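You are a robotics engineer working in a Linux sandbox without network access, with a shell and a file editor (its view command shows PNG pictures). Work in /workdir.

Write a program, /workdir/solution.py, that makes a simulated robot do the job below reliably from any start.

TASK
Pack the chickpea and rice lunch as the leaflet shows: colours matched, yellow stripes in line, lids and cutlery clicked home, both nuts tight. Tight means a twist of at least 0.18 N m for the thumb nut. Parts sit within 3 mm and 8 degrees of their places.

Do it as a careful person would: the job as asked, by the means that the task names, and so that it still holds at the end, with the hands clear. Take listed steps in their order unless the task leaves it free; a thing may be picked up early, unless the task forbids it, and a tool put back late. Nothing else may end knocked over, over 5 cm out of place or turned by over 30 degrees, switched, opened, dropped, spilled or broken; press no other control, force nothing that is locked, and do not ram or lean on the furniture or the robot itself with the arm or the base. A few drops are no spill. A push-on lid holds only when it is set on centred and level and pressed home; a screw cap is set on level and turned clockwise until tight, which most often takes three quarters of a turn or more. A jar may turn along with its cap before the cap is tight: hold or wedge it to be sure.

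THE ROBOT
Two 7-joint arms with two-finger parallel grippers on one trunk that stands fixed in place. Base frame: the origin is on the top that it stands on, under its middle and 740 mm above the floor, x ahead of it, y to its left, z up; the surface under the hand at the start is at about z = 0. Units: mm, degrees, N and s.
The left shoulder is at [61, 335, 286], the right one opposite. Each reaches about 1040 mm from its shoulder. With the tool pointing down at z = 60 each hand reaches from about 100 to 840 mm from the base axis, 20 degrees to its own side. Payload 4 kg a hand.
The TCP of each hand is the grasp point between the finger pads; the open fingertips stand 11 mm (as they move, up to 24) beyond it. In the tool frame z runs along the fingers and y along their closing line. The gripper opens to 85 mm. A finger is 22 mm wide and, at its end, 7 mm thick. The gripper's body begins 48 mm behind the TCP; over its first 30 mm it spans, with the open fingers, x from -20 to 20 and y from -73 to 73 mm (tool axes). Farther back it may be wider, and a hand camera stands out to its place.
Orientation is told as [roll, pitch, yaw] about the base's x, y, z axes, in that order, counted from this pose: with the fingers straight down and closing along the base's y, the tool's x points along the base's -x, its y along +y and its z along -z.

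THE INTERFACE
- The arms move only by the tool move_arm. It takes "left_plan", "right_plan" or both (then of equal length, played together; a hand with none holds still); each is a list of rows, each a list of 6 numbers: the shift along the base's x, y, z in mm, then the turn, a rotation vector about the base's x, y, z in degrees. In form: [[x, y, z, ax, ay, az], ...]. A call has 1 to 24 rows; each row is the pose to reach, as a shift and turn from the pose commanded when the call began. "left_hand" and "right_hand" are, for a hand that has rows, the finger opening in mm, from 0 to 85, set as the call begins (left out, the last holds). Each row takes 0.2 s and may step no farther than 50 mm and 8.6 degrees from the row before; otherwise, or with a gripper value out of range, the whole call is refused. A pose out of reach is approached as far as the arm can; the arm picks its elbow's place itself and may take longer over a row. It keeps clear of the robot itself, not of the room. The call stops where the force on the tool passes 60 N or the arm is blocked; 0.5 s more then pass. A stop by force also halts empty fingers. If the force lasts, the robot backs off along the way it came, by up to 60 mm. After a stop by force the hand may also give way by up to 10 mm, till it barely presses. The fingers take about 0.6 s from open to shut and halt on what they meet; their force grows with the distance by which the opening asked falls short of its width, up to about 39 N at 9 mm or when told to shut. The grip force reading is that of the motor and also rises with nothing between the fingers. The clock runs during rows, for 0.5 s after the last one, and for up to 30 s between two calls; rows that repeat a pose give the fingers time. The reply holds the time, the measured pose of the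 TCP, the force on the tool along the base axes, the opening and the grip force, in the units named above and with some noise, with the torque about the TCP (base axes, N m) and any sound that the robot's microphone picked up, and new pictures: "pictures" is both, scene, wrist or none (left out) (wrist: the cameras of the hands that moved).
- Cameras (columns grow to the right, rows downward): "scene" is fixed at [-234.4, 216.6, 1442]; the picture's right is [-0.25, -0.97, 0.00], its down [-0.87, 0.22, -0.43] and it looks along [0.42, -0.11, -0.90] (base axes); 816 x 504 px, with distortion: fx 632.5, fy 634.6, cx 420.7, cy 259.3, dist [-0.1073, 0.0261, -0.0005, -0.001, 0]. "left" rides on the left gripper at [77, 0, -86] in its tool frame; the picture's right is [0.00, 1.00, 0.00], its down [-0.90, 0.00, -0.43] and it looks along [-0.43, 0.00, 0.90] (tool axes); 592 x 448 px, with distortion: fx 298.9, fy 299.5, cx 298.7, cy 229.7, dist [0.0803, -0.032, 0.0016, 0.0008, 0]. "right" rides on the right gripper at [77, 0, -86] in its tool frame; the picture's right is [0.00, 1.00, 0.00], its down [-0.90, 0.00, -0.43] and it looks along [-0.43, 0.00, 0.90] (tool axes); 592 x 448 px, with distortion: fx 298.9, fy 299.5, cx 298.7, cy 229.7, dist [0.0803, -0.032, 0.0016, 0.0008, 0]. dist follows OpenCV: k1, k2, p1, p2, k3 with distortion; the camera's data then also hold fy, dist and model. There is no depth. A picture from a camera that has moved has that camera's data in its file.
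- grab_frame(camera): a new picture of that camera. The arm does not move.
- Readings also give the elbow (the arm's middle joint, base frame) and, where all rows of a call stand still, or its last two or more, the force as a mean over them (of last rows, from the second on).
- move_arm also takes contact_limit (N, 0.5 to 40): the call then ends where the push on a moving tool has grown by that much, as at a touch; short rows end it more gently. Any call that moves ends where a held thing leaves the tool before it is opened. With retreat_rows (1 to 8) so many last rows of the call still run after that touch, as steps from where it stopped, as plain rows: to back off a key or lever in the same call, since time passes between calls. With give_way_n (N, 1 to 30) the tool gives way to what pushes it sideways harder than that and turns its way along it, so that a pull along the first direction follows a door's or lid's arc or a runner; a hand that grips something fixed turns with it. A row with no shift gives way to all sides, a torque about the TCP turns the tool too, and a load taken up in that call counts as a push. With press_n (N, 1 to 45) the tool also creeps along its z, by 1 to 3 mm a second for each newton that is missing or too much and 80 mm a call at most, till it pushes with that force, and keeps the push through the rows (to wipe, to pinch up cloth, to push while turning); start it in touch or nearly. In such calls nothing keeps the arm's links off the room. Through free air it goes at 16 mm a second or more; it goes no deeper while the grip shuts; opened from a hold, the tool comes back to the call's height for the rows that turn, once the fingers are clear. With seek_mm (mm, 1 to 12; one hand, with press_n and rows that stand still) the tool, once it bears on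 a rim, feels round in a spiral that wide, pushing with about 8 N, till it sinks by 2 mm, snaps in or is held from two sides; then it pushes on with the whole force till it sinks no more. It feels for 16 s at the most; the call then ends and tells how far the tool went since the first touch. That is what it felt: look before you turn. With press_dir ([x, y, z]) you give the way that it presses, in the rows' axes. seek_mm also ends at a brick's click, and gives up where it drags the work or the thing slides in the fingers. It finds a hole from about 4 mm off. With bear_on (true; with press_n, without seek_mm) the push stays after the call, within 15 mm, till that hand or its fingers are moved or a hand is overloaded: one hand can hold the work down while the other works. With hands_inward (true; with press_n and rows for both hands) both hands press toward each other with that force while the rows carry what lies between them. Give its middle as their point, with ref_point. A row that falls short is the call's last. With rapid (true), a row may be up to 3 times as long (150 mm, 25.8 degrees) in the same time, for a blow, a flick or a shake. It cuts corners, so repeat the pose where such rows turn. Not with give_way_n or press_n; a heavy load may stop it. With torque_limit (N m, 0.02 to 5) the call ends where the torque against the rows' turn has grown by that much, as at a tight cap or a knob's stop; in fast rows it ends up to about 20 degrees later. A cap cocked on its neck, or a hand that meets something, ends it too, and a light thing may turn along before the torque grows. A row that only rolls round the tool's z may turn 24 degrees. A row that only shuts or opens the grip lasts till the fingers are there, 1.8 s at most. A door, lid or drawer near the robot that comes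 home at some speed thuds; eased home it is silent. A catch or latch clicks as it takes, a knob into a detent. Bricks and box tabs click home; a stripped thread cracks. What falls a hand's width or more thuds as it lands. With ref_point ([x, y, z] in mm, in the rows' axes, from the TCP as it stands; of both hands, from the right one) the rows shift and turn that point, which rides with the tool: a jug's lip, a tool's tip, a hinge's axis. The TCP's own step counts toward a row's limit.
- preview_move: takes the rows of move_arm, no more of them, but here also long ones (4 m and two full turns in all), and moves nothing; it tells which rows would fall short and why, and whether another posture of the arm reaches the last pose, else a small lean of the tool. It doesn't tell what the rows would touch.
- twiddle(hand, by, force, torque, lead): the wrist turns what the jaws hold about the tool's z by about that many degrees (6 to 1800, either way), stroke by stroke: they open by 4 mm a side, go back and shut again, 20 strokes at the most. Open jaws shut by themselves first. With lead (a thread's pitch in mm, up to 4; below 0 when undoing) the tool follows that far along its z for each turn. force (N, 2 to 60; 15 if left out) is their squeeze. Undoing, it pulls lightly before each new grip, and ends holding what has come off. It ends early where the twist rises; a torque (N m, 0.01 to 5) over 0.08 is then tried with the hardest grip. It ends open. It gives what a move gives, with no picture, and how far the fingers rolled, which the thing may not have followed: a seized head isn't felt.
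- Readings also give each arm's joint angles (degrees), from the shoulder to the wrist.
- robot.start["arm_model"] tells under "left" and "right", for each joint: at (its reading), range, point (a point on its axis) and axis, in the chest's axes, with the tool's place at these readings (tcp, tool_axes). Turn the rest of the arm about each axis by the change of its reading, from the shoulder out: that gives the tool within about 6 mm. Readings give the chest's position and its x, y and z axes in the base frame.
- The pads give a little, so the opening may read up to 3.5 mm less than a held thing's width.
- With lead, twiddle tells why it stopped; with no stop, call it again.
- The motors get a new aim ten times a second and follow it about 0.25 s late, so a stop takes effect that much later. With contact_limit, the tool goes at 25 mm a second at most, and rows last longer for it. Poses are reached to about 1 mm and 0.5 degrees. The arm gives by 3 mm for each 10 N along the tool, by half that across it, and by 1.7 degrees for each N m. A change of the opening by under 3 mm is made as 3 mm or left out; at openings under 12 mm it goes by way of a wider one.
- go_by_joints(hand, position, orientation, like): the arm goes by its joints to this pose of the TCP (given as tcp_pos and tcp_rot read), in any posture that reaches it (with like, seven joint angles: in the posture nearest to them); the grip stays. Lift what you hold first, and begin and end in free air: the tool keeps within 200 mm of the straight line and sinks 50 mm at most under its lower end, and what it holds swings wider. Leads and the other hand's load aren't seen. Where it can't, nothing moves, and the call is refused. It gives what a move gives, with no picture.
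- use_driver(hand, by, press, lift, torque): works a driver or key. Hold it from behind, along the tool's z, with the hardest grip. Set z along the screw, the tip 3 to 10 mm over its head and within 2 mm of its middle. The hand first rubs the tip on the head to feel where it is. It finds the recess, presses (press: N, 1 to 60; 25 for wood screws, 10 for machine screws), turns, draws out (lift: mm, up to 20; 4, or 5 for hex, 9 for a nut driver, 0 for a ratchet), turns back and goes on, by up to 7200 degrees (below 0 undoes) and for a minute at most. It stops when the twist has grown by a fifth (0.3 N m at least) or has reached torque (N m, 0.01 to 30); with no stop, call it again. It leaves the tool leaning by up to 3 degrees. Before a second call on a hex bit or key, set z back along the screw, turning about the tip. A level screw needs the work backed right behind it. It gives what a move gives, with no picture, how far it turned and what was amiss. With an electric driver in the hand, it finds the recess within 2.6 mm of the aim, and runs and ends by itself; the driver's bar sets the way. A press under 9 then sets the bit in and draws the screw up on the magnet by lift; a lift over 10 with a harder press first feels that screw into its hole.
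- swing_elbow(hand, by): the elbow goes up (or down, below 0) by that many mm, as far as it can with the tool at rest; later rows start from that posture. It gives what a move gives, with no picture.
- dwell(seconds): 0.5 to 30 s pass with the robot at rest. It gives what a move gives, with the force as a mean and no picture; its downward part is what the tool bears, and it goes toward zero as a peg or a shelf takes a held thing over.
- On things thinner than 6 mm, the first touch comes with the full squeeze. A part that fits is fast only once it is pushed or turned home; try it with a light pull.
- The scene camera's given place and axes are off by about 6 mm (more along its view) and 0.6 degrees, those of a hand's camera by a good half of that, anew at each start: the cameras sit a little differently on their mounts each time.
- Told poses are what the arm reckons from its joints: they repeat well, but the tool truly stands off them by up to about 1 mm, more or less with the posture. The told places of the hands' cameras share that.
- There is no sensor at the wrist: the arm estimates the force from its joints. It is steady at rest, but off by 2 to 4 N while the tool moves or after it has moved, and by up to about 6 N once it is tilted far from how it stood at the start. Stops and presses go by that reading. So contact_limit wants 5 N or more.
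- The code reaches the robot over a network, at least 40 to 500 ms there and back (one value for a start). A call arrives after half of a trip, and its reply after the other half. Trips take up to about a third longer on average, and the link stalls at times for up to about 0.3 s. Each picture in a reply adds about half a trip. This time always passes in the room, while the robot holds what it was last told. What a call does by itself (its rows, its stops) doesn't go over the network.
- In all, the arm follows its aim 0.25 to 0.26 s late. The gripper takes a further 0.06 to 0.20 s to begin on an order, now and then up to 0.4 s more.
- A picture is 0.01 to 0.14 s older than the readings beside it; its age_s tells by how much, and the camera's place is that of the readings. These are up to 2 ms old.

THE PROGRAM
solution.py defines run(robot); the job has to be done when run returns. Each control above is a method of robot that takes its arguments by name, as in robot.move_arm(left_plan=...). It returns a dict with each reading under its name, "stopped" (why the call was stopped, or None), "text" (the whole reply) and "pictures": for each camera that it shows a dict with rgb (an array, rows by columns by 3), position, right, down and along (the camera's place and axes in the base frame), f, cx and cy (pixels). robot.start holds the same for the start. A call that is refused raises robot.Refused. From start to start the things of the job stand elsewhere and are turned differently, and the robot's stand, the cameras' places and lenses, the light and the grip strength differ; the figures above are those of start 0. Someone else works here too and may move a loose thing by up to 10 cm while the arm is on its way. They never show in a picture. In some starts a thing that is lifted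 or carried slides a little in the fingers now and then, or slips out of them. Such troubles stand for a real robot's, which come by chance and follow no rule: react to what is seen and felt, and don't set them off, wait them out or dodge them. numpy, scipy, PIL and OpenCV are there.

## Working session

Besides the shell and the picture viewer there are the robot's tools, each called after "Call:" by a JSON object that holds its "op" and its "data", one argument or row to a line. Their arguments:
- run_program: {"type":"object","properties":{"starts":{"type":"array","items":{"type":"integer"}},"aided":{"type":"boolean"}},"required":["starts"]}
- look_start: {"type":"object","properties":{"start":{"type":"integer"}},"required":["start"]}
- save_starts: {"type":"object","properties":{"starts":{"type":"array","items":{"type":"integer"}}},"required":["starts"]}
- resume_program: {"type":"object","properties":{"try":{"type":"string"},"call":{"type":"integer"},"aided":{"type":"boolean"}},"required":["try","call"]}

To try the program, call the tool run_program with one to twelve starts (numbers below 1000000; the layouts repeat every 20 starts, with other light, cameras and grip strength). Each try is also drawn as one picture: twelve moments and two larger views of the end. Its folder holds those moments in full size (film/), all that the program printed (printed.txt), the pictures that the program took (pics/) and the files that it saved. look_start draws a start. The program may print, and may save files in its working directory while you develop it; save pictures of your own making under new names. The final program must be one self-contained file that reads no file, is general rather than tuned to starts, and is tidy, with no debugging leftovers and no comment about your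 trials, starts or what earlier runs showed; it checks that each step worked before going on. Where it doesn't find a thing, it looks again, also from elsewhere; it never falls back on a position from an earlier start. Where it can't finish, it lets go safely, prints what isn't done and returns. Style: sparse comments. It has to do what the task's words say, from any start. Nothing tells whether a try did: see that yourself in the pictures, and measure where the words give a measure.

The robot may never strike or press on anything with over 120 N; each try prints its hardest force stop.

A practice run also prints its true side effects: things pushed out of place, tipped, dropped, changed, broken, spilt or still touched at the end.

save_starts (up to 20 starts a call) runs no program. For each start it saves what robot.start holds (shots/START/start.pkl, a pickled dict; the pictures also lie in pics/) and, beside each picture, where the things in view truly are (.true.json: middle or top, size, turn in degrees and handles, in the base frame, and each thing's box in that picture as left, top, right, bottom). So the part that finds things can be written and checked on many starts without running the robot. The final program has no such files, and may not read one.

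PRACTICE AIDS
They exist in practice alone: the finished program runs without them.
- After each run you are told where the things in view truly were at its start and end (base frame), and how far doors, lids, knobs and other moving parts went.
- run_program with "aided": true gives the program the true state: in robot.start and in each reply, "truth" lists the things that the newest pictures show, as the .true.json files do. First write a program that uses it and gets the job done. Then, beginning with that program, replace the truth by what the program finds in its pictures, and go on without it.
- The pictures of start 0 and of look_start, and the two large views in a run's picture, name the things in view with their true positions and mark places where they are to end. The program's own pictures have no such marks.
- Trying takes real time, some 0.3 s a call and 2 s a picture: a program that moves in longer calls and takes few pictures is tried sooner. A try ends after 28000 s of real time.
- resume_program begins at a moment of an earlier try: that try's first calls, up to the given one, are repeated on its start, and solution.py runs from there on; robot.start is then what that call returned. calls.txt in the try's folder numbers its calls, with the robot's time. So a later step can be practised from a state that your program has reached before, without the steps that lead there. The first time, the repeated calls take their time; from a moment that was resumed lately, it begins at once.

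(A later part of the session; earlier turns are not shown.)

View /workdir/v/a.png

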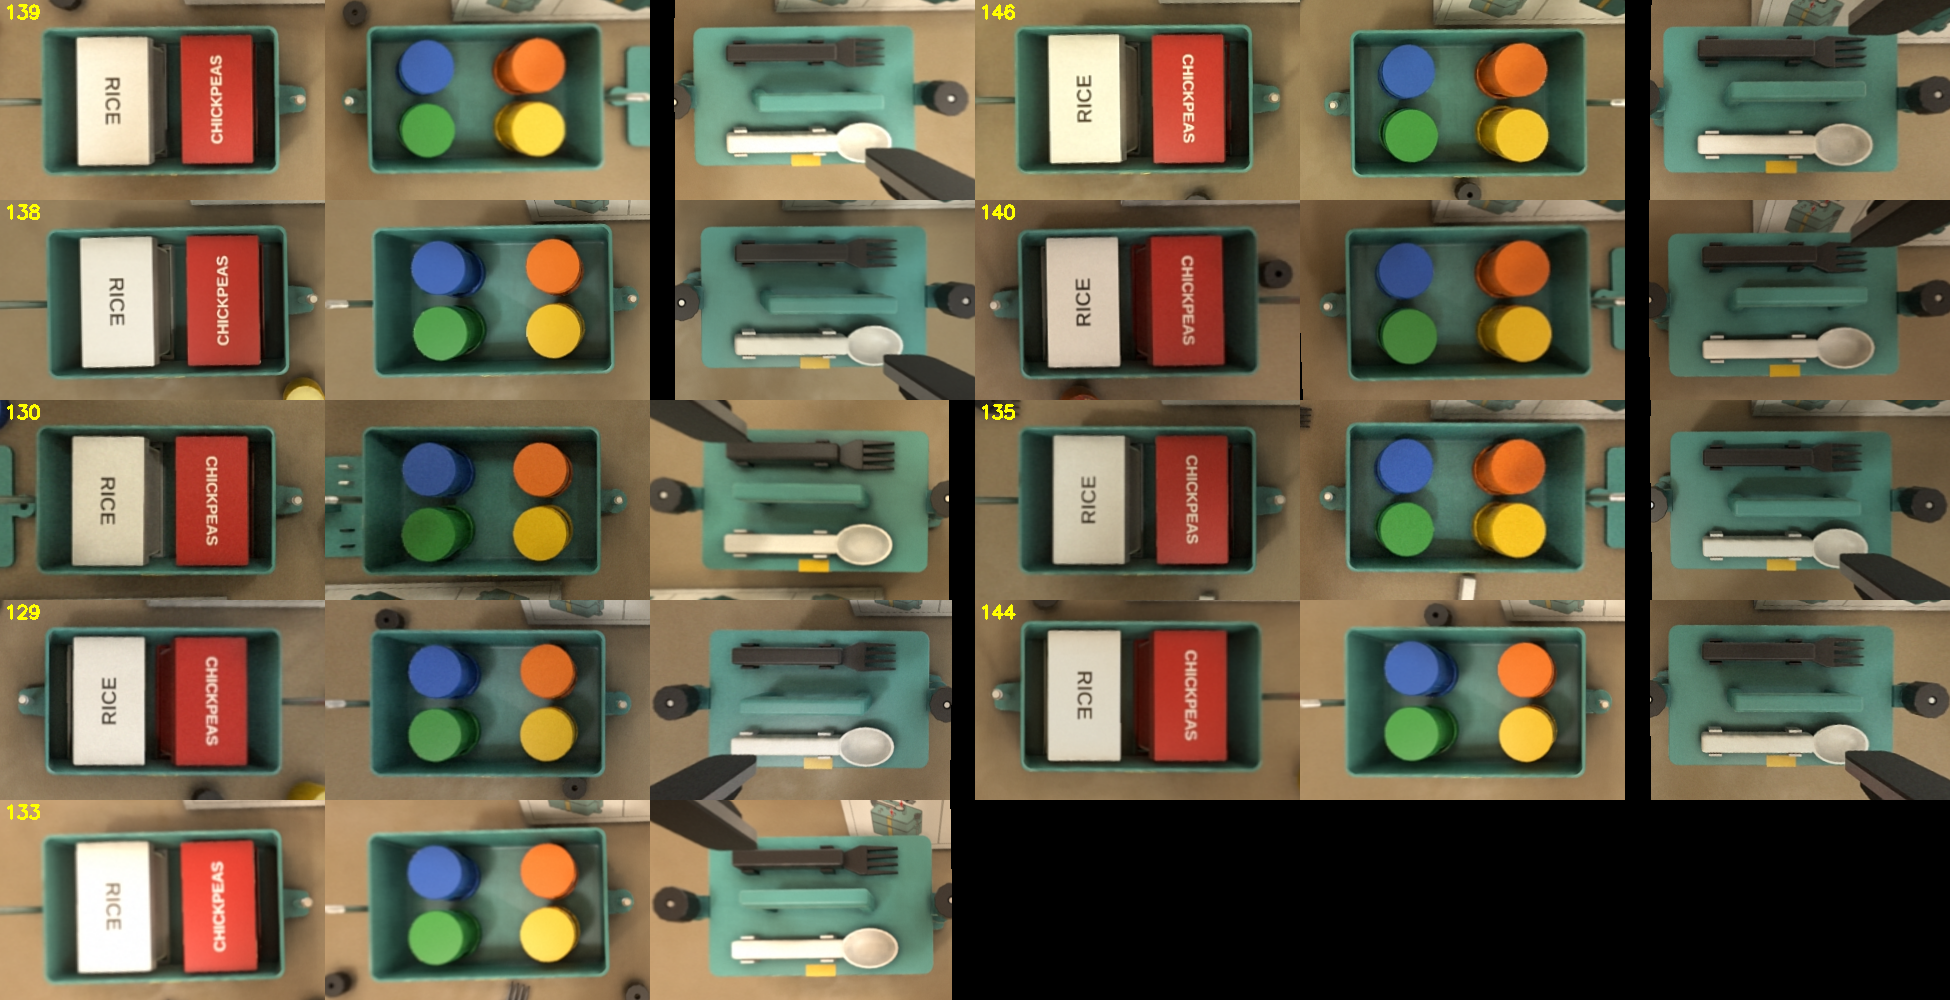

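Call:
{"op": "run_program", "data": {
  "starts": [141,142,143,145,147,148,131,132,134]
}}

```text
start 141: the program ran to its end; ended at 1486 s after 697 calls; force stops 0; side effects: none; picture: runs/043_start141/film.png
truly, at the start (base frame, mm): deep lunch tier middle [473.0, 160.0, 70.0], turned -90.0 degrees; rice tub middle [305.0, 622.0, 27.0], turned 156.0 degrees; chickpea tub middle [237.0, 468.0, 29.0], turned -83.0 degrees; shallow lunch tier middle [549.0, 442.0, 28.0], turned -6.0 degrees; cilantro pot middle [260.0, -62.0, 21.0], turned -76.0 degrees; lemon pot middle [284.0, 270.0, 21.0], turned 123.0 degrees; yogurt pot middle [177.0, -68.0, 19.0], turned -69.0 degrees; chili pot middle [276.0, -171.0, 21.0], turned 41.0 degrees; lunch box cover middle [473.0, -154.0, 24.0], turned -90.0 degrees; rice tub lid middle [197.0, 85.0, 12.0], turned -87.0 degrees; chickpea tub lid middle [305.0, 373.0, 12.0], turned -92.0 degrees; green pot cap middle [364.0, 156.0, 12.0], turned -91.0 degrees; yellow pot cap middle [207.0, -135.0, 12.0], turned 165.0 degrees; blue pot cap middle [194.0, 16.0, 12.0], turned -173.0 degrees; orange pot cap middle [339.0, -244.0, 12.0], turned 34.0 degrees; lunch spoon middle [208.0, 178.0, 12.0], turned 7.0 degrees
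truly, at the end (base frame, mm): deep lunch tier middle [474.0, 161.0, 70.0], turned -91.0 degrees; shallow lunch tier middle [474.0, 160.0, 90.0], turned -91.0 degrees; lunch box cover middle [474.0, 160.0, 130.0], turned -91.0 degrees; lunch spoon middle [438.0, 162.0, 123.0], turned -91.0 degrees; lunch fork middle [510.0, 160.0, 123.0], turned -91.0 degrees; thumb nut middle [472.0, 55.0, 127.0], turned 156.0 degrees; thumb nut middle [475.0, 267.0, 127.0], turned -165.0 degrees; address label middle [220.0, -592.0, 75.0], turned -90.0 degrees; label feeder middle [246.0, -593.0, 38.0], turned -90.0 degrees; brown carton left top flap middle [205.0, -807.0, 9.0], turned to 0.0 degrees (shut 90.0, open 0.0); brown carton front top flap middle [209.0, -843.0, 2.0], turned to 0.0 degrees (shut 90.0, open 0.0); leaflet middle [469.0, -928.0, 133.0], turned -90.0 degrees; brown carton left wall middle [115.0, -807.0, 9.0], turned to 2.0 degrees (shut 90.0, open 0.0); brown carton middle [115.0, -843.0, 2.0], turned -90.0 degrees; chickpea carton middle [48.0, -643.0, 21.0], turned 0.0 degrees; leaflet middle [-150.0, 873.0, 363.0], turned 180.0 degrees
truly, parts that move: brown carton left top flap turns from 90 (shut) to 0 (open) degrees: 0 at the start, 0 to 0 on the way, 0 at the end; brown carton front top flap turns from 90 (shut) to 0 (open) degrees: 0 at the start, 0 to 0 on the way, 0 at the end; brown carton left wall turns from 90 (shut) to 0 (open) degrees: 2 at the start, 2 to 2 on the way, 2 at the end
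The lunch is packed.

start 142: the program ran to its end; ended at 1552 s after 741 calls; force stops 0; side effects: none; picture: runs/043_start142/film.png
truly, at the start (base frame, mm): deep lunch tier middle [473.0, 160.0, 70.0], turned -90.0 degrees; rice tub middle [342.0, 559.0, 29.0], turned -124.0 degrees; chickpea tub middle [195.0, 458.0, 29.0], turned 15.0 degrees; shallow lunch tier middle [499.0, 439.0, 28.0], turned -99.0 degrees; cilantro pot middle [359.0, -62.0, 21.0], turned 23.0 degrees; lemon pot middle [367.0, 141.0, 21.0], turned 82.0 degrees; yogurt pot middle [278.0, -135.0, 21.0], turned 153.0 degrees; chili pot middle [275.0, -293.0, 18.0], turned 86.0 degrees; lunch box cover middle [475.0, -140.0, 24.0], turned -90.0 degrees; rice tub lid middle [187.0, 354.0, 12.0], turned 90.0 degrees; chickpea tub lid middle [242.0, 268.0, 12.0], turned -106.0 degrees; green pot cap middle [178.0, -198.0, 10.0], turned -149.0 degrees; yellow pot cap middle [337.0, -249.0, 12.0], turned -25.0 degrees; blue pot cap middle [198.0, -275.0, 10.0], turned 153.0 degrees; orange pot cap middle [264.0, -11.0, 12.0], turned 9.0 degrees; lunch spoon middle [220.0, 183.0, 12.0], turned -168.0 degrees
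truly, at the end (base frame, mm): deep lunch tier middle [474.0, 161.0, 70.0], turned -90.0 degrees; shallow lunch tier middle [474.0, 161.0, 90.0], turned -91.0 degrees; lunch box cover middle [474.0, 161.0, 130.0], turned -90.0 degrees; lunch spoon middle [438.0, 162.0, 123.0], turned -90.0 degrees; lunch fork middle [510.0, 161.0, 123.0], turned -90.0 degrees; thumb nut middle [474.0, 267.0, 127.0], turned 31.0 degrees; thumb nut middle [473.0, 55.0, 127.0], turned -110.0 degrees; address label middle [220.0, -592.0, 75.0], turned -90.0 degrees; label feeder middle [246.0, -593.0, 38.0], turned -90.0 degrees; brown carton left top flap middle [205.0, -807.0, 9.0], turned to 0.0 degrees (shut 90.0, open 0.0); brown carton front top flap middle [209.0, -843.0, 2.0], turned to 0.0 degrees (shut 90.0, open 0.0); leaflet middle [469.0, -928.0, 133.0], turned -90.0 degrees; brown carton left wall middle [115.0, -807.0, 9.0], turned to 2.0 degrees (shut 90.0, open 0.0); chickpea carton middle [48.0, -643.0, 21.0], turned 0.0 degrees; brown carton left bottom flap middle [25.0, -807.0, 9.0], turned to 0.0 degrees (shut 90.0, open 0.0)
truly, parts that move: brown carton left top flap turns from 90 (shut) to 0 (open) degrees: 0 at the start, 0 to 0 on the way, 0 at the end; brown carton front top flap turns from 90 (shut) to 0 (open) degrees: 0 at the start, 0 to 0 on the way, 0 at the end; brown carton left wall turns from 90 (shut) to 0 (open) degrees: 2 at the start, 2 to 2 on the way, 2 at the end; brown carton left bottom flap turns from 90 (shut) to 0 (open) degrees: 0 at the start, 0 to 0 on the way, 0 at the end
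The lunch is packed.

start 143: the program ran to its end; ended at 801 s after 391 calls; force stops 0; side effects: none; picture: runs/043_start143/film.png
truly, at the start (base frame, mm): deep lunch tier middle [473.0, 160.0, 70.0], turned -90.0 degrees; rice tub middle [277.0, 572.0, 29.0], turned -121.0 degrees; chickpea tub middle [181.0, 373.0, 28.0], turned 54.0 degrees; shallow lunch tier middle [556.0, 509.0, 28.0], turned 171.0 degrees; cilantro pot middle [226.0, -156.0, 21.0], turned -174.0 degrees; lemon pot middle [383.0, 187.0, 21.0], turned 0.0 degrees; yogurt pot middle [344.0, -267.0, 21.0], turned -176.0 degrees; chili pot middle [182.0, 175.0, 19.0], turned -3.0 degrees; lunch box cover middle [475.0, -140.0, 24.0], turned -90.0 degrees; rice tub lid middle [305.0, 285.0, 12.0], turned -92.0 degrees; chickpea tub lid middle [305.0, 373.0, 12.0], turned -92.0 degrees; green pot cap middle [249.0, 29.0, 12.0], turned -173.0 degrees; yellow pot cap middle [184.0, -272.0, 9.0], turned -82.0 degrees; blue pot cap middle [318.0, -81.0, 12.0], turned 118.0 degrees; orange pot cap middle [187.0, -80.0, 11.0], turned 74.0 degrees; lunch spoon middle [259.0, 163.0, 12.0], turned 90.0 degrees
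truly, at the end (base frame, mm): deep lunch tier middle [473.0, 160.0, 70.0], turned -90.0 degrees; rice tub middle [474.0, 202.0, 33.0], turned -90.0 degrees; chickpea tub middle [103.0, 472.0, 26.0], turned -160.0 degrees; shallow lunch tier middle [556.0, 509.0, 28.0], turned 171.0 degrees; cilantro pot middle [226.0, -156.0, 21.0], turned -174.0 degrees; lemon pot middle [383.0, 187.0, 21.0], turned 0.0 degrees; yogurt pot middle [344.0, -267.0, 21.0], turned -176.0 degrees; chili pot middle [182.0, 175.0, 19.0], turned -3.0 degrees; lunch box cover middle [475.0, -140.0, 24.0], turned -90.0 degrees; rice tub lid middle [305.0, 285.0, 12.0], turned -92.0 degrees; chickpea tub lid middle [305.0, 373.0, 12.0], turned -92.0 degrees; green pot cap middle [249.0, 29.0, 12.0], turned -173.0 degrees; yellow pot cap middle [184.0, -272.0, 9.0], turned -82.0 degrees; blue pot cap middle [318.0, -81.0, 12.0], turned 118.0 degrees; orange pot cap middle [187.0, -80.0, 11.0], turned 74.0 degrees; lunch spoon middle [259.0, 163.0, 12.0], turned 90.0 degrees
the red tub is not between the fingers; trying again
the right arm cannot get there; trying again
the right arm cannot get there; trying again
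there is no room to look from; trying again
the right arm cannot get there; trying again
the right arm cannot get there; trying again
the right arm cannot get there; trying again
the right arm cannot get there; trying again
the left arm cannot get there; trying again
the left arm cannot get there; trying again
the right arm cannot get there; trying again
the right arm cannot get there; trying again
the left arm cannot get there; trying again
the right arm cannot get there; trying again
the red tub slipped out of the fingers; trying again
Giving up: the red tub could not be packed.
Not done: the shallow is not packed; the cover is not packed; the white lid is not packed; the red lid is not packed; the red tub is not packed; the orange cap is not packed; the blue cap is not packed; the yellow cap is not packed; the green cap is not packed; the orange pot is not packed; the blue pot is not packed; the yellow pot is not packed; the green pot is not packed; the spoon is not packed; the fork is not packed; the nut is not packed; the nut is not packed.

start 145: the program ran to its end; ended at 1368 s after 728 calls; force stops 0; side effects: none; picture: runs/043_start145/film.png
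truly, at the start (base frame, mm): deep lunch tier middle [473.0, 160.0, 70.0], turned -90.0 degrees; rice tub middle [238.0, 605.0, 28.0], turned 106.0 degrees; chickpea tub middle [267.0, 495.0, 29.0], turned 57.0 degrees; shallow lunch tier middle [500.0, 428.0, 28.0], turned -178.0 degrees; cilantro pot middle [404.0, -17.0, 21.0], turned 102.0 degrees; lemon pot middle [262.0, 159.0, 21.0], turned -7.0 degrees; yogurt pot middle [178.0, -240.0, 19.0], turned 178.0 degrees; chili pot middle [177.0, 221.0, 19.0], turned -137.0 degrees; lunch box cover middle [451.0, -195.0, 24.0], turned -81.0 degrees; rice tub lid middle [305.0, 285.0, 12.0], turned -92.0 degrees; chickpea tub lid middle [305.0, 373.0, 12.0], turned -92.0 degrees; green pot cap middle [308.0, -58.0, 12.0], turned 168.0 degrees; yellow pot cap middle [331.0, -287.0, 10.0], turned -8.0 degrees; blue pot cap middle [225.0, -87.0, 12.0], turned 31.0 degrees; orange pot cap middle [243.0, -302.0, 6.0], turned -166.0 degrees; lunch spoon middle [186.0, 21.0, 11.0], turned -38.0 degrees
truly, at the end (base frame, mm): deep lunch tier middle [474.0, 160.0, 70.0], turned -91.0 degrees; shallow lunch tier middle [474.0, 160.0, 90.0], turned -91.0 degrees; lunch box cover middle [474.0, 160.0, 130.0], turned -91.0 degrees; lunch spoon middle [438.0, 161.0, 123.0], turned -91.0 degrees; lunch fork middle [510.0, 159.0, 123.0], turned -91.0 degrees; thumb nut middle [476.0, 266.0, 127.0], turned -67.0 degrees; thumb nut middle [472.0, 54.0, 127.0], turned 83.0 degrees; address label middle [220.0, -592.0, 75.0], turned -90.0 degrees; label feeder middle [246.0, -593.0, 38.0], turned -90.0 degrees; brown carton left top flap middle [205.0, -807.0, 9.0], turned to 0.0 degrees (shut 90.0, open 0.0); brown carton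 front top flap middle [209.0, -843.0, 2.0], turned to 0.0 degrees (shut 90.0, open 0.0); leaflet middle [469.0, -928.0, 133.0], turned -90.0 degrees; brown carton left wall middle [115.0, -807.0, 9.0], turned to 2.0 degrees (shut 90.0, open 0.0); chickpea carton middle [48.0, -643.0, 21.0], turned 0.0 degrees; brown carton left bottom flap middle [25.0, -807.0, 9.0], turned to 0.0 degrees (shut 90.0, open 0.0)
truly, parts that move: brown carton left top flap turns from 90 (shut) to 0 (open) degrees: 0 at the start, 0 to 0 on the way, 0 at the end; brown carton front top flap turns from 90 (shut) to 0 (open) degrees: 0 at the start, 0 to 0 on the way, 0 at the end; brown carton left wall turns from 90 (shut) to 0 (open) degrees: 2 at the start, 2 to 2 on the way, 2 at the end; brown carton left bottom flap turns from 90 (shut) to 0 (open) degrees: 0 at the start, 0 to 0 on the way, 0 at the end
the shallow is not where it was; trying again
the right arm cannot get there; trying again
the grip missed the nut; trying again
the right arm cannot get there; trying again
The lunch is packed.

start 147: the program ran to its end; ended at 1485 s after 750 calls; force stops 0; side effects: none; picture: runs/043_start147/film.png
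truly, at the start (base frame, mm): deep lunch tier middle [473.0, 160.0, 70.0], turned -90.0 degrees; rice tub middle [281.0, 596.0, 29.0], turned -89.0 degrees; chickpea tub middle [311.0, 430.0, 29.0], turned 175.0 degrees; shallow lunch tier middle [533.0, 461.0, 28.0], turned -67.0 degrees; cilantro pot middle [335.0, -120.0, 21.0], turned -15.0 degrees; lemon pot middle [403.0, -302.0, 15.0], turned 153.0 degrees; yogurt pot middle [335.0, -266.0, 21.0], turned 3.0 degrees; chili pot middle [201.0, 74.0, 21.0], turned 148.0 degrees; lunch box cover middle [475.0, -140.0, 24.0], turned -90.0 degrees; rice tub lid middle [345.0, 316.0, 12.0], turned -102.0 degrees; chickpea tub lid middle [179.0, 392.0, 11.0], turned 100.0 degrees; green pot cap middle [311.0, -21.0, 12.0], turned -149.0 degrees; yellow pot cap middle [197.0, -250.0, 12.0], turned -104.0 degrees; blue pot cap middle [174.0, -59.0, 9.0], turned 52.0 degrees; orange pot cap middle [278.0, -184.0, 12.0], turned 75.0 degrees; lunch spoon middle [255.0, 141.0, 12.0], turned -90.0 degrees
truly, at the end (base frame, mm): deep lunch tier middle [473.0, 161.0, 70.0], turned -90.0 degrees; shallow lunch tier middle [474.0, 160.0, 90.0], turned -90.0 degrees; lunch box cover middle [473.0, 160.0, 130.0], turned -90.0 degrees; lunch spoon middle [437.0, 161.0, 123.0], turned -91.0 degrees; lunch fork middle [509.0, 160.0, 123.0], turned -91.0 degrees; thumb nut middle [474.0, 267.0, 127.0], turned 106.0 degrees; thumb nut middle [473.0, 55.0, 127.0], turned -151.0 degrees; address label middle [220.0, -592.0, 75.0], turned -90.0 degrees; label feeder middle [246.0, -593.0, 38.0], turned -90.0 degrees; brown carton left top flap middle [205.0, -807.0, 9.0], turned to 0.0 degrees (shut 90.0, open 0.0); brown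 carton front top flap middle [209.0, -843.0, 2.0], turned to 0.0 degrees (shut 90.0, open 0.0); leaflet middle [469.0, -928.0, 133.0], turned -90.0 degrees; brown carton left wall middle [115.0, -807.0, 9.0], turned to 2.0 degrees (shut 90.0, open 0.0); chickpea carton middle [48.0, -643.0, 21.0], turned 0.0 degrees; leaflet middle [-150.0, 873.0, 363.0], turned 180.0 degrees; brown carton left bottom flap middle [25.0, -807.0, 9.0], turned to 0.0 degrees (shut 90.0, open 0.0)
truly, parts that move: brown carton left top flap turns from 90 (shut) to 0 (open) degrees: 0 at the start, 0 to 0 on the way, 0 at the end; brown carton front top flap turns from 90 (shut) to 0 (open) degrees: 0 at the start, 0 to 0 on the way, 0 at the end; brown carton left wall turns from 90 (shut) to 0 (open) degrees: 2 at the start, 2 to 2 on the way, 2 at the end; brown carton left bottom flap turns from 90 (shut) to 0 (open) degrees: 0 at the start, 0 to 0 on the way, 0 at the end
the red tub slipped out of the fingers; trying again
the red tub slipped out of the fingers; trying again
the yellow cap slipped out of the fingers; trying again
The lunch is packed.

start 148: the program ran to its end; ended at 1502 s after 752 calls; force stops 0; side effects: none; picture: runs/043_start148/film.png
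truly, at the start (base frame, mm): deep lunch tier middle [475.0, 191.0, 70.0], turned -90.0 degrees; chickpea tub middle [334.0, 471.0, 29.0], turned -35.0 degrees; shallow lunch tier middle [515.0, 526.0, 28.0], turned -100.0 degrees; cilantro pot middle [352.0, -137.0, 21.0], turned 4.0 degrees; lemon pot middle [419.0, 28.0, 21.0], turned -150.0 degrees; yogurt pot middle [361.0, -202.0, 21.0], turned 138.0 degrees; chili pot middle [219.0, -298.0, 15.0], turned -124.0 degrees; lunch box cover middle [480.0, -174.0, 24.0], turned -97.0 degrees; rice tub lid middle [179.0, 201.0, 10.0], turned 7.0 degrees; chickpea tub lid middle [181.0, 447.0, 11.0], turned -84.0 degrees; green pot cap middle [193.0, -2.0, 12.0], turned 12.0 degrees; yellow pot cap middle [194.0, 99.0, 12.0], turned -120.0 degrees; blue pot cap middle [348.0, -25.0, 12.0], turned -62.0 degrees; orange pot cap middle [261.0, -3.0, 12.0], turned -9.0 degrees; lunch spoon middle [257.0, 172.0, 12.0], turned -90.0 degrees; lunch fork middle [357.0, 140.0, 12.0], turned -72.0 degrees
truly, at the end (base frame, mm): deep lunch tier middle [475.0, 191.0, 70.0], turned -91.0 degrees; shallow lunch tier middle [475.0, 191.0, 90.0], turned -91.0 degrees; lunch box cover middle [475.0, 191.0, 130.0], turned -91.0 degrees; lunch spoon middle [439.0, 192.0, 123.0], turned -91.0 degrees; lunch fork middle [511.0, 190.0, 123.0], turned -91.0 degrees; thumb nut middle [473.0, 85.0, 127.0], turned -125.0 degrees; thumb nut middle [477.0, 297.0, 127.0], turned 95.0 degrees; address label middle [220.0, -592.0, 75.0], turned -90.0 degrees; label feeder middle [246.0, -593.0, 38.0], turned -90.0 degrees; brown carton left top flap middle [205.0, -807.0, 9.0], turned to 0.0 degrees (shut 90.0, open 0.0); brown carton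 front top flap middle [209.0, -843.0, 2.0], turned to 0.0 degrees (shut 90.0, open 0.0); leaflet middle [469.0, -928.0, 133.0], turned -90.0 degrees; brown carton left wall middle [115.0, -807.0, 9.0], turned to 2.0 degrees (shut 90.0, open 0.0); brown carton middle [115.0, -843.0, 2.0], turned -90.0 degrees; chickpea carton middle [48.0, -643.0, 21.0], turned 0.0 degrees; leaflet middle [-150.0, 873.0, 363.0], turned 180.0 degrees
truly, parts that move: brown carton left top flap turns from 90 (shut) to 0 (open) degrees: 0 at the start, 0 to 0 on the way, 0 at the end; brown carton front top flap turns from 90 (shut) to 0 (open) degrees: 0 at the start, 0 to 0 on the way, 0 at the end; brown carton left wall turns from 90 (shut) to 0 (open) degrees: 2 at the start, 2 to 2 on the way, 2 at the end
the green pot is not between the fingers; trying again
The lunch is packed.

start 131: the program ran to its end; ended at 1309 s after 696 calls; force stops 0; side effects: none; picture: runs/043_start131/film.png
truly, at the start (base frame, mm): deep lunch tier middle [423.0, 110.0, 70.0], turned -90.0 degrees; rice tub middle [201.0, 534.0, 29.0], turned -22.0 degrees; chickpea tub middle [255.0, 410.0, 29.0], turned -88.0 degrees; shallow lunch tier middle [444.0, 365.0, 28.0], turned 98.0 degrees; cilantro pot middle [235.0, -309.0, 21.0], turned 8.0 degrees; lemon pot middle [247.0, -206.0, 21.0], turned 122.0 degrees; yogurt pot middle [313.0, -246.0, 21.0], turned -30.0 degrees; chili pot middle [129.0, 46.0, 19.0], turned 96.0 degrees; lunch box cover middle [425.0, -190.0, 24.0], turned -90.0 degrees; rice tub lid middle [294.0, 229.0, 12.0], turned 75.0 degrees; chickpea tub lid middle [255.0, 323.0, 12.0], turned -92.0 degrees; green pot cap middle [143.0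, -302.0, 12.0], turned 1.0 degrees; yellow pot cap middle [177.0, -216.0, 12.0], turned 111.0 degrees; blue pot cap middle [275.0, 137.0, 12.0], turned 110.0 degrees; orange pot cap middle [137.0, -132.0, 11.0], turned -14.0 degrees; lunch spoon middle [133.0, 196.0, 10.0], turned -102.0 degrees
truly, at the end (base frame, mm): deep lunch tier middle [423.0, 111.0, 70.0], turned -90.0 degrees; shallow lunch tier middle [423.0, 111.0, 90.0], turned -90.0 degrees; lunch box cover middle [423.0, 111.0, 130.0], turned -90.0 degrees; lunch spoon middle [387.0, 112.0, 123.0], turned -90.0 degrees; lunch fork middle [459.0, 111.0, 123.0], turned -90.0 degrees; thumb nut middle [423.0, 5.0, 127.0], turned -114.0 degrees; thumb nut middle [424.0, 217.0, 127.0], turned -169.0 degrees; address label middle [170.0, -642.0, 75.0], turned -90.0 degrees; label feeder middle [196.0, -643.0, 38.0], turned -90.0 degrees; brown carton left top flap middle [155.0, -857.0, 9.0], turned to 0.0 degrees (shut 90.0, open 0.0); leaflet middle [419.0, -978.0, 133.0], turned -90.0 degrees; brown carton front top flap middle [159.0, -893.0, 2.0], turned to 0.0 degrees (shut 90.0, open 0.0); brown carton left wall middle [65.0, -857.0, 9.0], turned to 2.0 degrees (shut 90.0, open 0.0); chickpea carton middle [-2.0, -692.0, 21.0], turned 0.0 degrees; brown carton middle [65.0, -893.0, 2.0], turned -90.0 degrees
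truly, parts that move: brown carton left top flap turns from 90 (shut) to 0 (open) degrees: 0 at the start, 0 to 0 on the way, 0 at the end; brown carton front top flap turns from 90 (shut) to 0 (open) degrees: 0 at the start, 0 to 0 on the way, 0 at the end; brown carton left wall turns from 90 (shut) to 0 (open) degrees: 2 at the start, 2 to 2 on the way, 2 at the end
the green cap is not where it was; trying again
The lunch is packed.

start 132: the program ran to its end; ended at 1369 s after 740 calls; force stops 0; side effects: none; picture: runs/043_start132/film.png
truly, at the start (base frame, mm): deep lunch tier middle [473.0, 160.0, 70.0], turned -90.0 degrees; rice tub middle [253.0, 623.0, 27.0], turned 75.0 degrees; shallow lunch tier middle [521.0, 399.0, 28.0], turned 3.0 degrees; cilantro pot middle [384.0, -171.0, 21.0], turned 178.0 degrees; lemon pot middle [363.0, -229.0, 21.0], turned -60.0 degrees; yogurt pot middle [297.0, -296.0, 18.0], turned 81.0 degrees; chili pot middle [373.0, 71.0, 21.0], turned 7.0 degrees; lunch box cover middle [481.0, -178.0, 24.0], turned 89.0 degrees; rice tub lid middle [278.0, 499.0, 12.0], turned -88.0 degrees; chickpea tub lid middle [266.0, 392.0, 12.0], turned -4.0 degrees; green pot cap middle [198.0, 15.0, 12.0], turned -59.0 degrees; yellow pot cap middle [188.0, -298.0, 9.0], turned -16.0 degrees; blue pot cap middle [205.0, -73.0, 12.0], turned -142.0 degrees; orange pot cap middle [176.0, -164.0, 9.0], turned -51.0 degrees; lunch spoon middle [211.0, 100.0, 12.0], turned 5.0 degrees; lunch fork middle [315.0, 141.0, 12.0], turned -90.0 degrees
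truly, at the end (base frame, mm): deep lunch tier middle [474.0, 161.0, 70.0], turned -90.0 degrees; shallow lunch tier middle [475.0, 161.0, 90.0], turned -90.0 degrees; lunch box cover middle [474.0, 161.0, 130.0], turned -90.0 degrees; lunch spoon middle [438.0, 162.0, 123.0], turned -90.0 degrees; lunch fork middle [510.0, 161.0, 123.0], turned -90.0 degrees; thumb nut middle [475.0, 267.0, 127.0], turned -158.0 degrees; thumb nut middle [473.0, 55.0, 127.0], turned -20.0 degrees; address label middle [220.0, -592.0, 75.0], turned -90.0 degrees; label feeder middle [246.0, -593.0, 38.0], turned -90.0 degrees; brown carton left top flap middle [205.0, -807.0, 9.0], turned to 0.0 degrees (shut 90.0, open 0.0); brown carton front top flap middle [209.0, -843.0, 2.0], turned to 0.0 degrees (shut 90.0, open 0.0); leaflet middle [469.0, -928.0, 133.0], turned -90.0 degrees; brown carton left wall middle [115.0, -807.0, 9.0], turned to 2.0 degrees (shut 90.0, open 0.0); chickpea carton middle [48.0, -643.0, 21.0], turned 0.0 degrees; leaflet middle [-150.0, 873.0, 363.0], turned 180.0 degrees; brown carton left bottom flap middle [25.0, -807.0, 9.0], turned to 0.0 degrees (shut 90.0, open 0.0)
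truly, parts that move: brown carton left top flap turns from 90 (shut) to 0 (open) degrees: 0 at the start, 0 to 0 on the way, 0 at the end; brown carton front top flap turns from 90 (shut) to 0 (open) degrees: 0 at the start, 0 to 0 on the way, 0 at the end; brown carton left wall turns from 90 (shut) to 0 (open) degrees: 2 at the start, 2 to 2 on the way, 2 at the end; brown carton left bottom flap turns from 90 (shut) to 0 (open) degrees: 0 at the start, 0 to 0 on the way, 0 at the end
The lunch is packed.

start 134: the program ran to its end; ended at 1551 s after 713 calls; force stops 0; side effects: none; picture: runs/043_start134/film.png
truly, at the start (base frame, mm): deep lunch tier middle [473.0, 160.0, 70.0], turned -90.0 degrees; chickpea tub middle [305.0, 460.0, 29.0], turned -88.0 degrees; shallow lunch tier middle [495.0, 427.0, 28.0], turned -55.0 degrees; cilantro pot middle [184.0, -125.0, 20.0], turned 49.0 degrees; lemon pot middle [207.0, 104.0, 21.0], turned -1.0 degrees; yogurt pot middle [255.0, -204.0, 21.0], turned 137.0 degrees; chili pot middle [474.0, -71.0, 21.0], turned 41.0 degrees; lunch box cover middle [446.0, -247.0, 24.0], turned 75.0 degrees; rice tub lid middle [187.0, 249.0, 11.0], turned -13.0 degrees; chickpea tub lid middle [305.0, 373.0, 12.0], turned -92.0 degrees; green pot cap middle [187.0, -262.0, 10.0], turned -81.0 degrees; yellow pot cap middle [194.0, -7.0, 12.0], turned -160.0 degrees; blue pot cap middle [381.0, -18.0, 12.0], turned -120.0 degrees; orange pot cap middle [301.0, -293.0, 9.0], turned 133.0 degrees; lunch spoon middle [255.0, 246.0, 12.0], turned -91.0 degrees; lunch fork middle [315.0, 141.0, 12.0], turned -90.0 degrees
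truly, at the end (base frame, mm): deep lunch tier middle [473.0, 161.0, 70.0], turned -90.0 degrees; shallow lunch tier middle [473.0, 161.0, 90.0], turned -90.0 degrees; lunch box cover middle [473.0, 161.0, 130.0], turned -90.0 degrees; lunch spoon middle [437.0, 162.0, 123.0], turned -90.0 degrees; lunch fork middle [509.0, 161.0, 123.0], turned -90.0 degrees; thumb nut middle [473.0, 267.0, 127.0], turned 99.0 degrees; thumb nut middle [473.0, 55.0, 127.0], turned -70.0 degrees; address label middle [220.0, -592.0, 75.0], turned -90.0 degrees; label feeder middle [246.0, -593.0, 38.0], turned -90.0 degrees; brown carton left top flap middle [205.0, -807.0, 9.0], turned to 0.0 degrees (shut 90.0, open 0.0); brown carton front top flap middle [209.0, -843.0, 2.0], turned to 0.0 degrees (shut 90.0, open 0.0); leaflet middle [469.0, -928.0, 133.0], turned -90.0 degrees; brown carton left wall middle [115.0, -807.0, 9.0], turned to 2.0 degrees (shut 90.0, open 0.0); chickpea carton middle [48.0, -643.0, 21.0], turned 0.0 degrees; leaflet middle [-150.0, 873.0, 363.0], turned 180.0 degrees; brown carton left bottom flap middle [25.0, -807.0, 9.0], turned to 0.0 degrees (shut 90.0, open 0.0)
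truly, parts that move: brown carton left top flap turns from 90 (shut) to 0 (open) degrees: 0 at the start, 0 to 0 on the way, 0 at the end; brown carton front top flap turns from 90 (shut) to 0 (open) degrees: 0 at the start, 0 to 0 on the way, 0 at the end; brown carton left wall turns from 90 (shut) to 0 (open) degrees: 2 at the start, 2 to 2 on the way, 2 at the end; brown carton left bottom flap turns from 90 (shut) to 0 (open) degrees: 0 at the start, 0 to 0 on the way, 0 at the end
the orange pot is not between the fingers; trying again
The lunch is packed.
```

View /workdir/runs/043_start143/film.png

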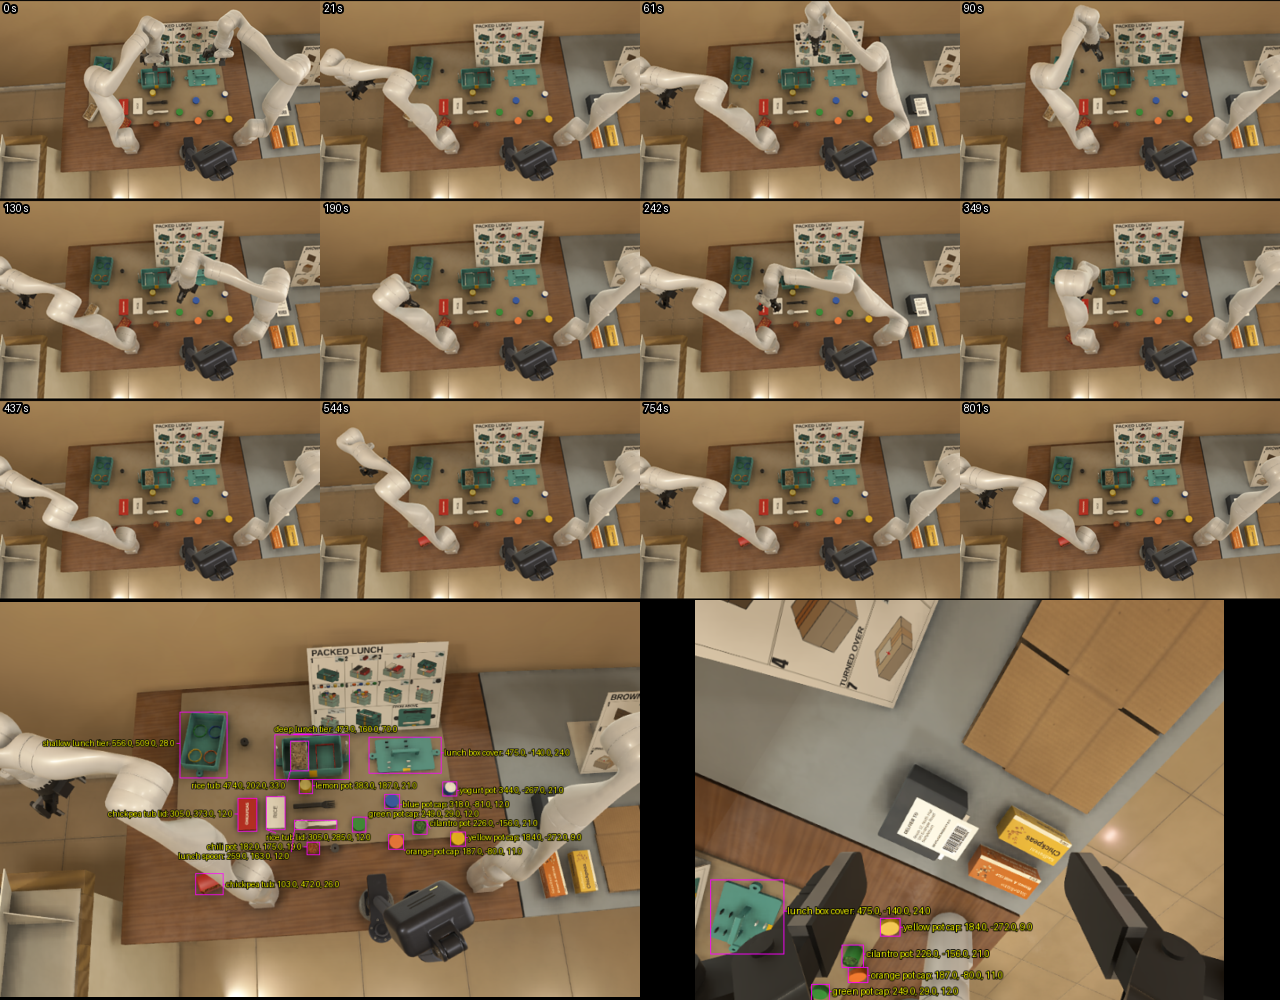

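```bash
cd /workdir; cat src/x_log.py; cat mkresume.py; cat src/x_resume.py | cut -c1-200; awk '{print $4}' runs/043_start143/calls.txt | sort | uniq -c
```

```text
import pickle, re, traceback
_LOG = open('log.txt', 'w'); _VIEWS = []
def _f(w):
    if isinstance(w, np.ndarray) and w.shape == (4, 4):
        r = rotvec(w @ DOWN if w[2, 2] < 0 else w)
        return '[%.1f %.1f %.1f y%.1f t%.1f]' % (*w[:3, 3], yaw_of(w), min(tilt_of(w), 180 - tilt_of(w)))
    if isinstance(w, np.ndarray): return '(' + ' '.join('%.2f' % v for v in w.ravel()) + ')'
    if isinstance(w, (float, np.floating)): return '%.2f' % w
    return str(w)
def note(*words):
    print(' '.join(_f(w) for w in words), file=_LOG, flush=True)
class Spy:
    def __init__(s, robot): s.r = robot; s.start = robot.start; s.Refused = robot.Refused; s.n = 0; s.calls = open('replies.txt', 'w')
    def __getattr__(s, name):
        f = getattr(s.r, name)
        def call(**k):
            s.n += 1; r = f(**k)
            o = {a: b for a, b in k.items() if not a.endswith('_plan')}
            print(s.n, name, o, '=>', r.get('text'), file=s.calls, flush=True)
            m = re.findall(r'(?im)^.*(?:sound|heard|click|thud|crack).*$', r.get('text', ''))
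            if (r.get('stopped') and 'as much as was asked' not in r['stopped']) or m: note('  call', s.n, name, str(r.get('stopped'))[:110], [x[-120:] for x in m])
            s.last = r
            return r
        return call
_view = Hand.view
def _logged_view(self):
    v = _view(self)
    ok, jpg = cv2.imencode('.png', self.reply['pictures'][self.side]['rgb'])
    pic = dict(self.reply['pictures'][self.side], rgb=jpg)
    _VIEWS.append(dict(side=self.side, pic=pic, tcp=self.pose[:3, 3].copy(), gap=self.read('finger_gap'), mount=self.mount.copy(), mat=v.mat, call=self.robot.n,
                       load=self.load and self.load.name, hold=self.hold, parts=[(p.name, p.pose, p in _JOB[0].packed) for p in _JOB[0].parts] if _JOB else None,
                       lies=[p.lie for p in _JOB[0].parts] if _JOB else None))
    note('  view', len(_VIEWS) - 1, 'call', self.robot.n, self.side, self.pose, self.pose[:3, 3] - self.aim[:3, 3], [round(j) for j in self.read('joint angles')])
    return v
Hand.view = _logged_view
_JOB = []
def _finish():
    pickle.dump(_VIEWS, open('views.pkl', 'wb'))
_run = run
_Packer = Packer
class Packer(_Packer):
    def __init__(s, robot):
        super().__init__(robot); _JOB.append(s)
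def print(*a, **k):
    import builtins
    if 'file' in k: builtins.print(*a, **k)
    elif 'trying again' not in a[0]:
        if 'Giving up' in a[0]: note(traceback.format_exc())
        builtins.print(str(a[0])[:150])
def run(robot):
    import time; t0 = time.process_time()
    try: _run(Spy(robot))
    except Exception:
        note(traceback.format_exc()); print('CRASH', traceback.format_exc()[-300:])
    note('cpu', time.process_time() - t0)
    _finish()
"""python3 mkresume.py RUN VIEW : state as of the view after VIEW, to be resumed at VIEW's call"""
from lib import *
import sys,base64,zlib
V=runviews(sys.argv[1]); k=int(sys.argv[2]); G=Ground(Chart([View(dict(v.d['pic'],rgb=v.rgb),v.d['tcp'],v.gap,np.zeros(6),v.d['mat']) for v in V[:9]]))
lf=G.leaflet[0][0]
S=dict(parts=[(None if p is None else p.tolist(),pk) for n,p,pk in V[min(k+1,len(V)-1)].d['parts']],busy=V[k].side,
  mounts={s:[v for v in V[:k+1] if v.side==s][-1].d['mount'].tolist() for s in('left','right')},mats={s:[float(a) for a in [v for v in V[:k+1] if v.side==s][-1].d['mat']] for s in('left','right')},
  masks={n:getattr(G,n).tobytes() for n in('bare','behind','mat')},leaf=(np.array(lf.outline).tolist(),float(lf.low),float(lf.high)))
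open('src/x_resume.py','w').write(f'''import base64, zlib
_S = pickle.loads(zlib.decompress(base64.b64decode({base64.b64encode(zlib.compress(pickle.dumps(S)))!r})))
def _stock(self):
    g = self.ground = Ground.__new__(Ground); g.chart = Chart([])
    for n, b in _S['masks'].items(): setattr(g, n, np.frombuffer(b, bool).reshape(g.chart.x.shape))
    g.leaflet = [(Solid(*_S['leaf'], at=turn(x=90)), np.eye(4))]; self.fixtures += g.leaflet
    for p, (pose, pk) in zip(self.parts, _S['parts']): p.pose = None if pose is None else np.array(pose)
    self.packed += [p for kinds in STEPS for p, (pose, pk) in zip(self.parts, _S['parts']) if pk and p.kind in kinds]
    for h in self.hands:
        h.mount[:] = _S['mounts'][h.side]; h.mat = np.array(_S['mats'][h.side])
        if h.side == _S['busy']: self.busy = h
Packer.take_stock = _stock
_run2 = run
def run(robot):
    robot.start.setdefault('pictures', dict()).update(robot.grab_frame(camera='scene')['pictures'])
    _run2(robot)
''')
print('resume at call',V[k].d['call'])
import base64, zlib
_S = pickle.loads(zlib.decompress(base64.b64decode(b'eJzt3XuYVlX1wPExULQkQdMsqLyUmpWlJmbhzEjqUfNueUnxJ8gIeMFEMU0QzAuig4aNRhmKoVlaphYqkgxq9SvNoLSLlKD5IzPzfo+U35l58YbMe/Y5Z6299j7v9/P0Bw/zvnuds/ZXpefJp0m
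def _stock(self):
    g = self.ground = Ground.__new__(Ground); g.chart = Chart([])
    for n, b in _S['masks'].items(): setattr(g, n, np.frombuffer(b, bool).reshape(g.chart.x.shape))
    g.leaflet = [(Solid(*_S['leaf'], at=turn(x=90)), np.eye(4))]; self.fixtures += g.leaflet
    for p, (pose, pk) in zip(self.parts, _S['parts']): p.pose = None if pose is None else np.array(pose)
    self.packed += [p for kinds in STEPS for p, (pose, pk) in zip(self.parts, _S['parts']) if pk and p.kind in kinds]
    for h in self.hands:
        h.mount[:] = _S['mounts'][h.side]; h.mat = np.array(_S['mats'][h.side])
        if h.side == _S['busy']: self.busy = h
Packer.take_stock = _stock
_run2 = run
def run(robot):
    robot.start.setdefault('pictures', dict()).update(robot.grab_frame(camera='scene')['pictures'])
    _run2(robot)
      2 go_by_joints
    216 move_arm
    168 preview_move
      5 swing_elbow
```

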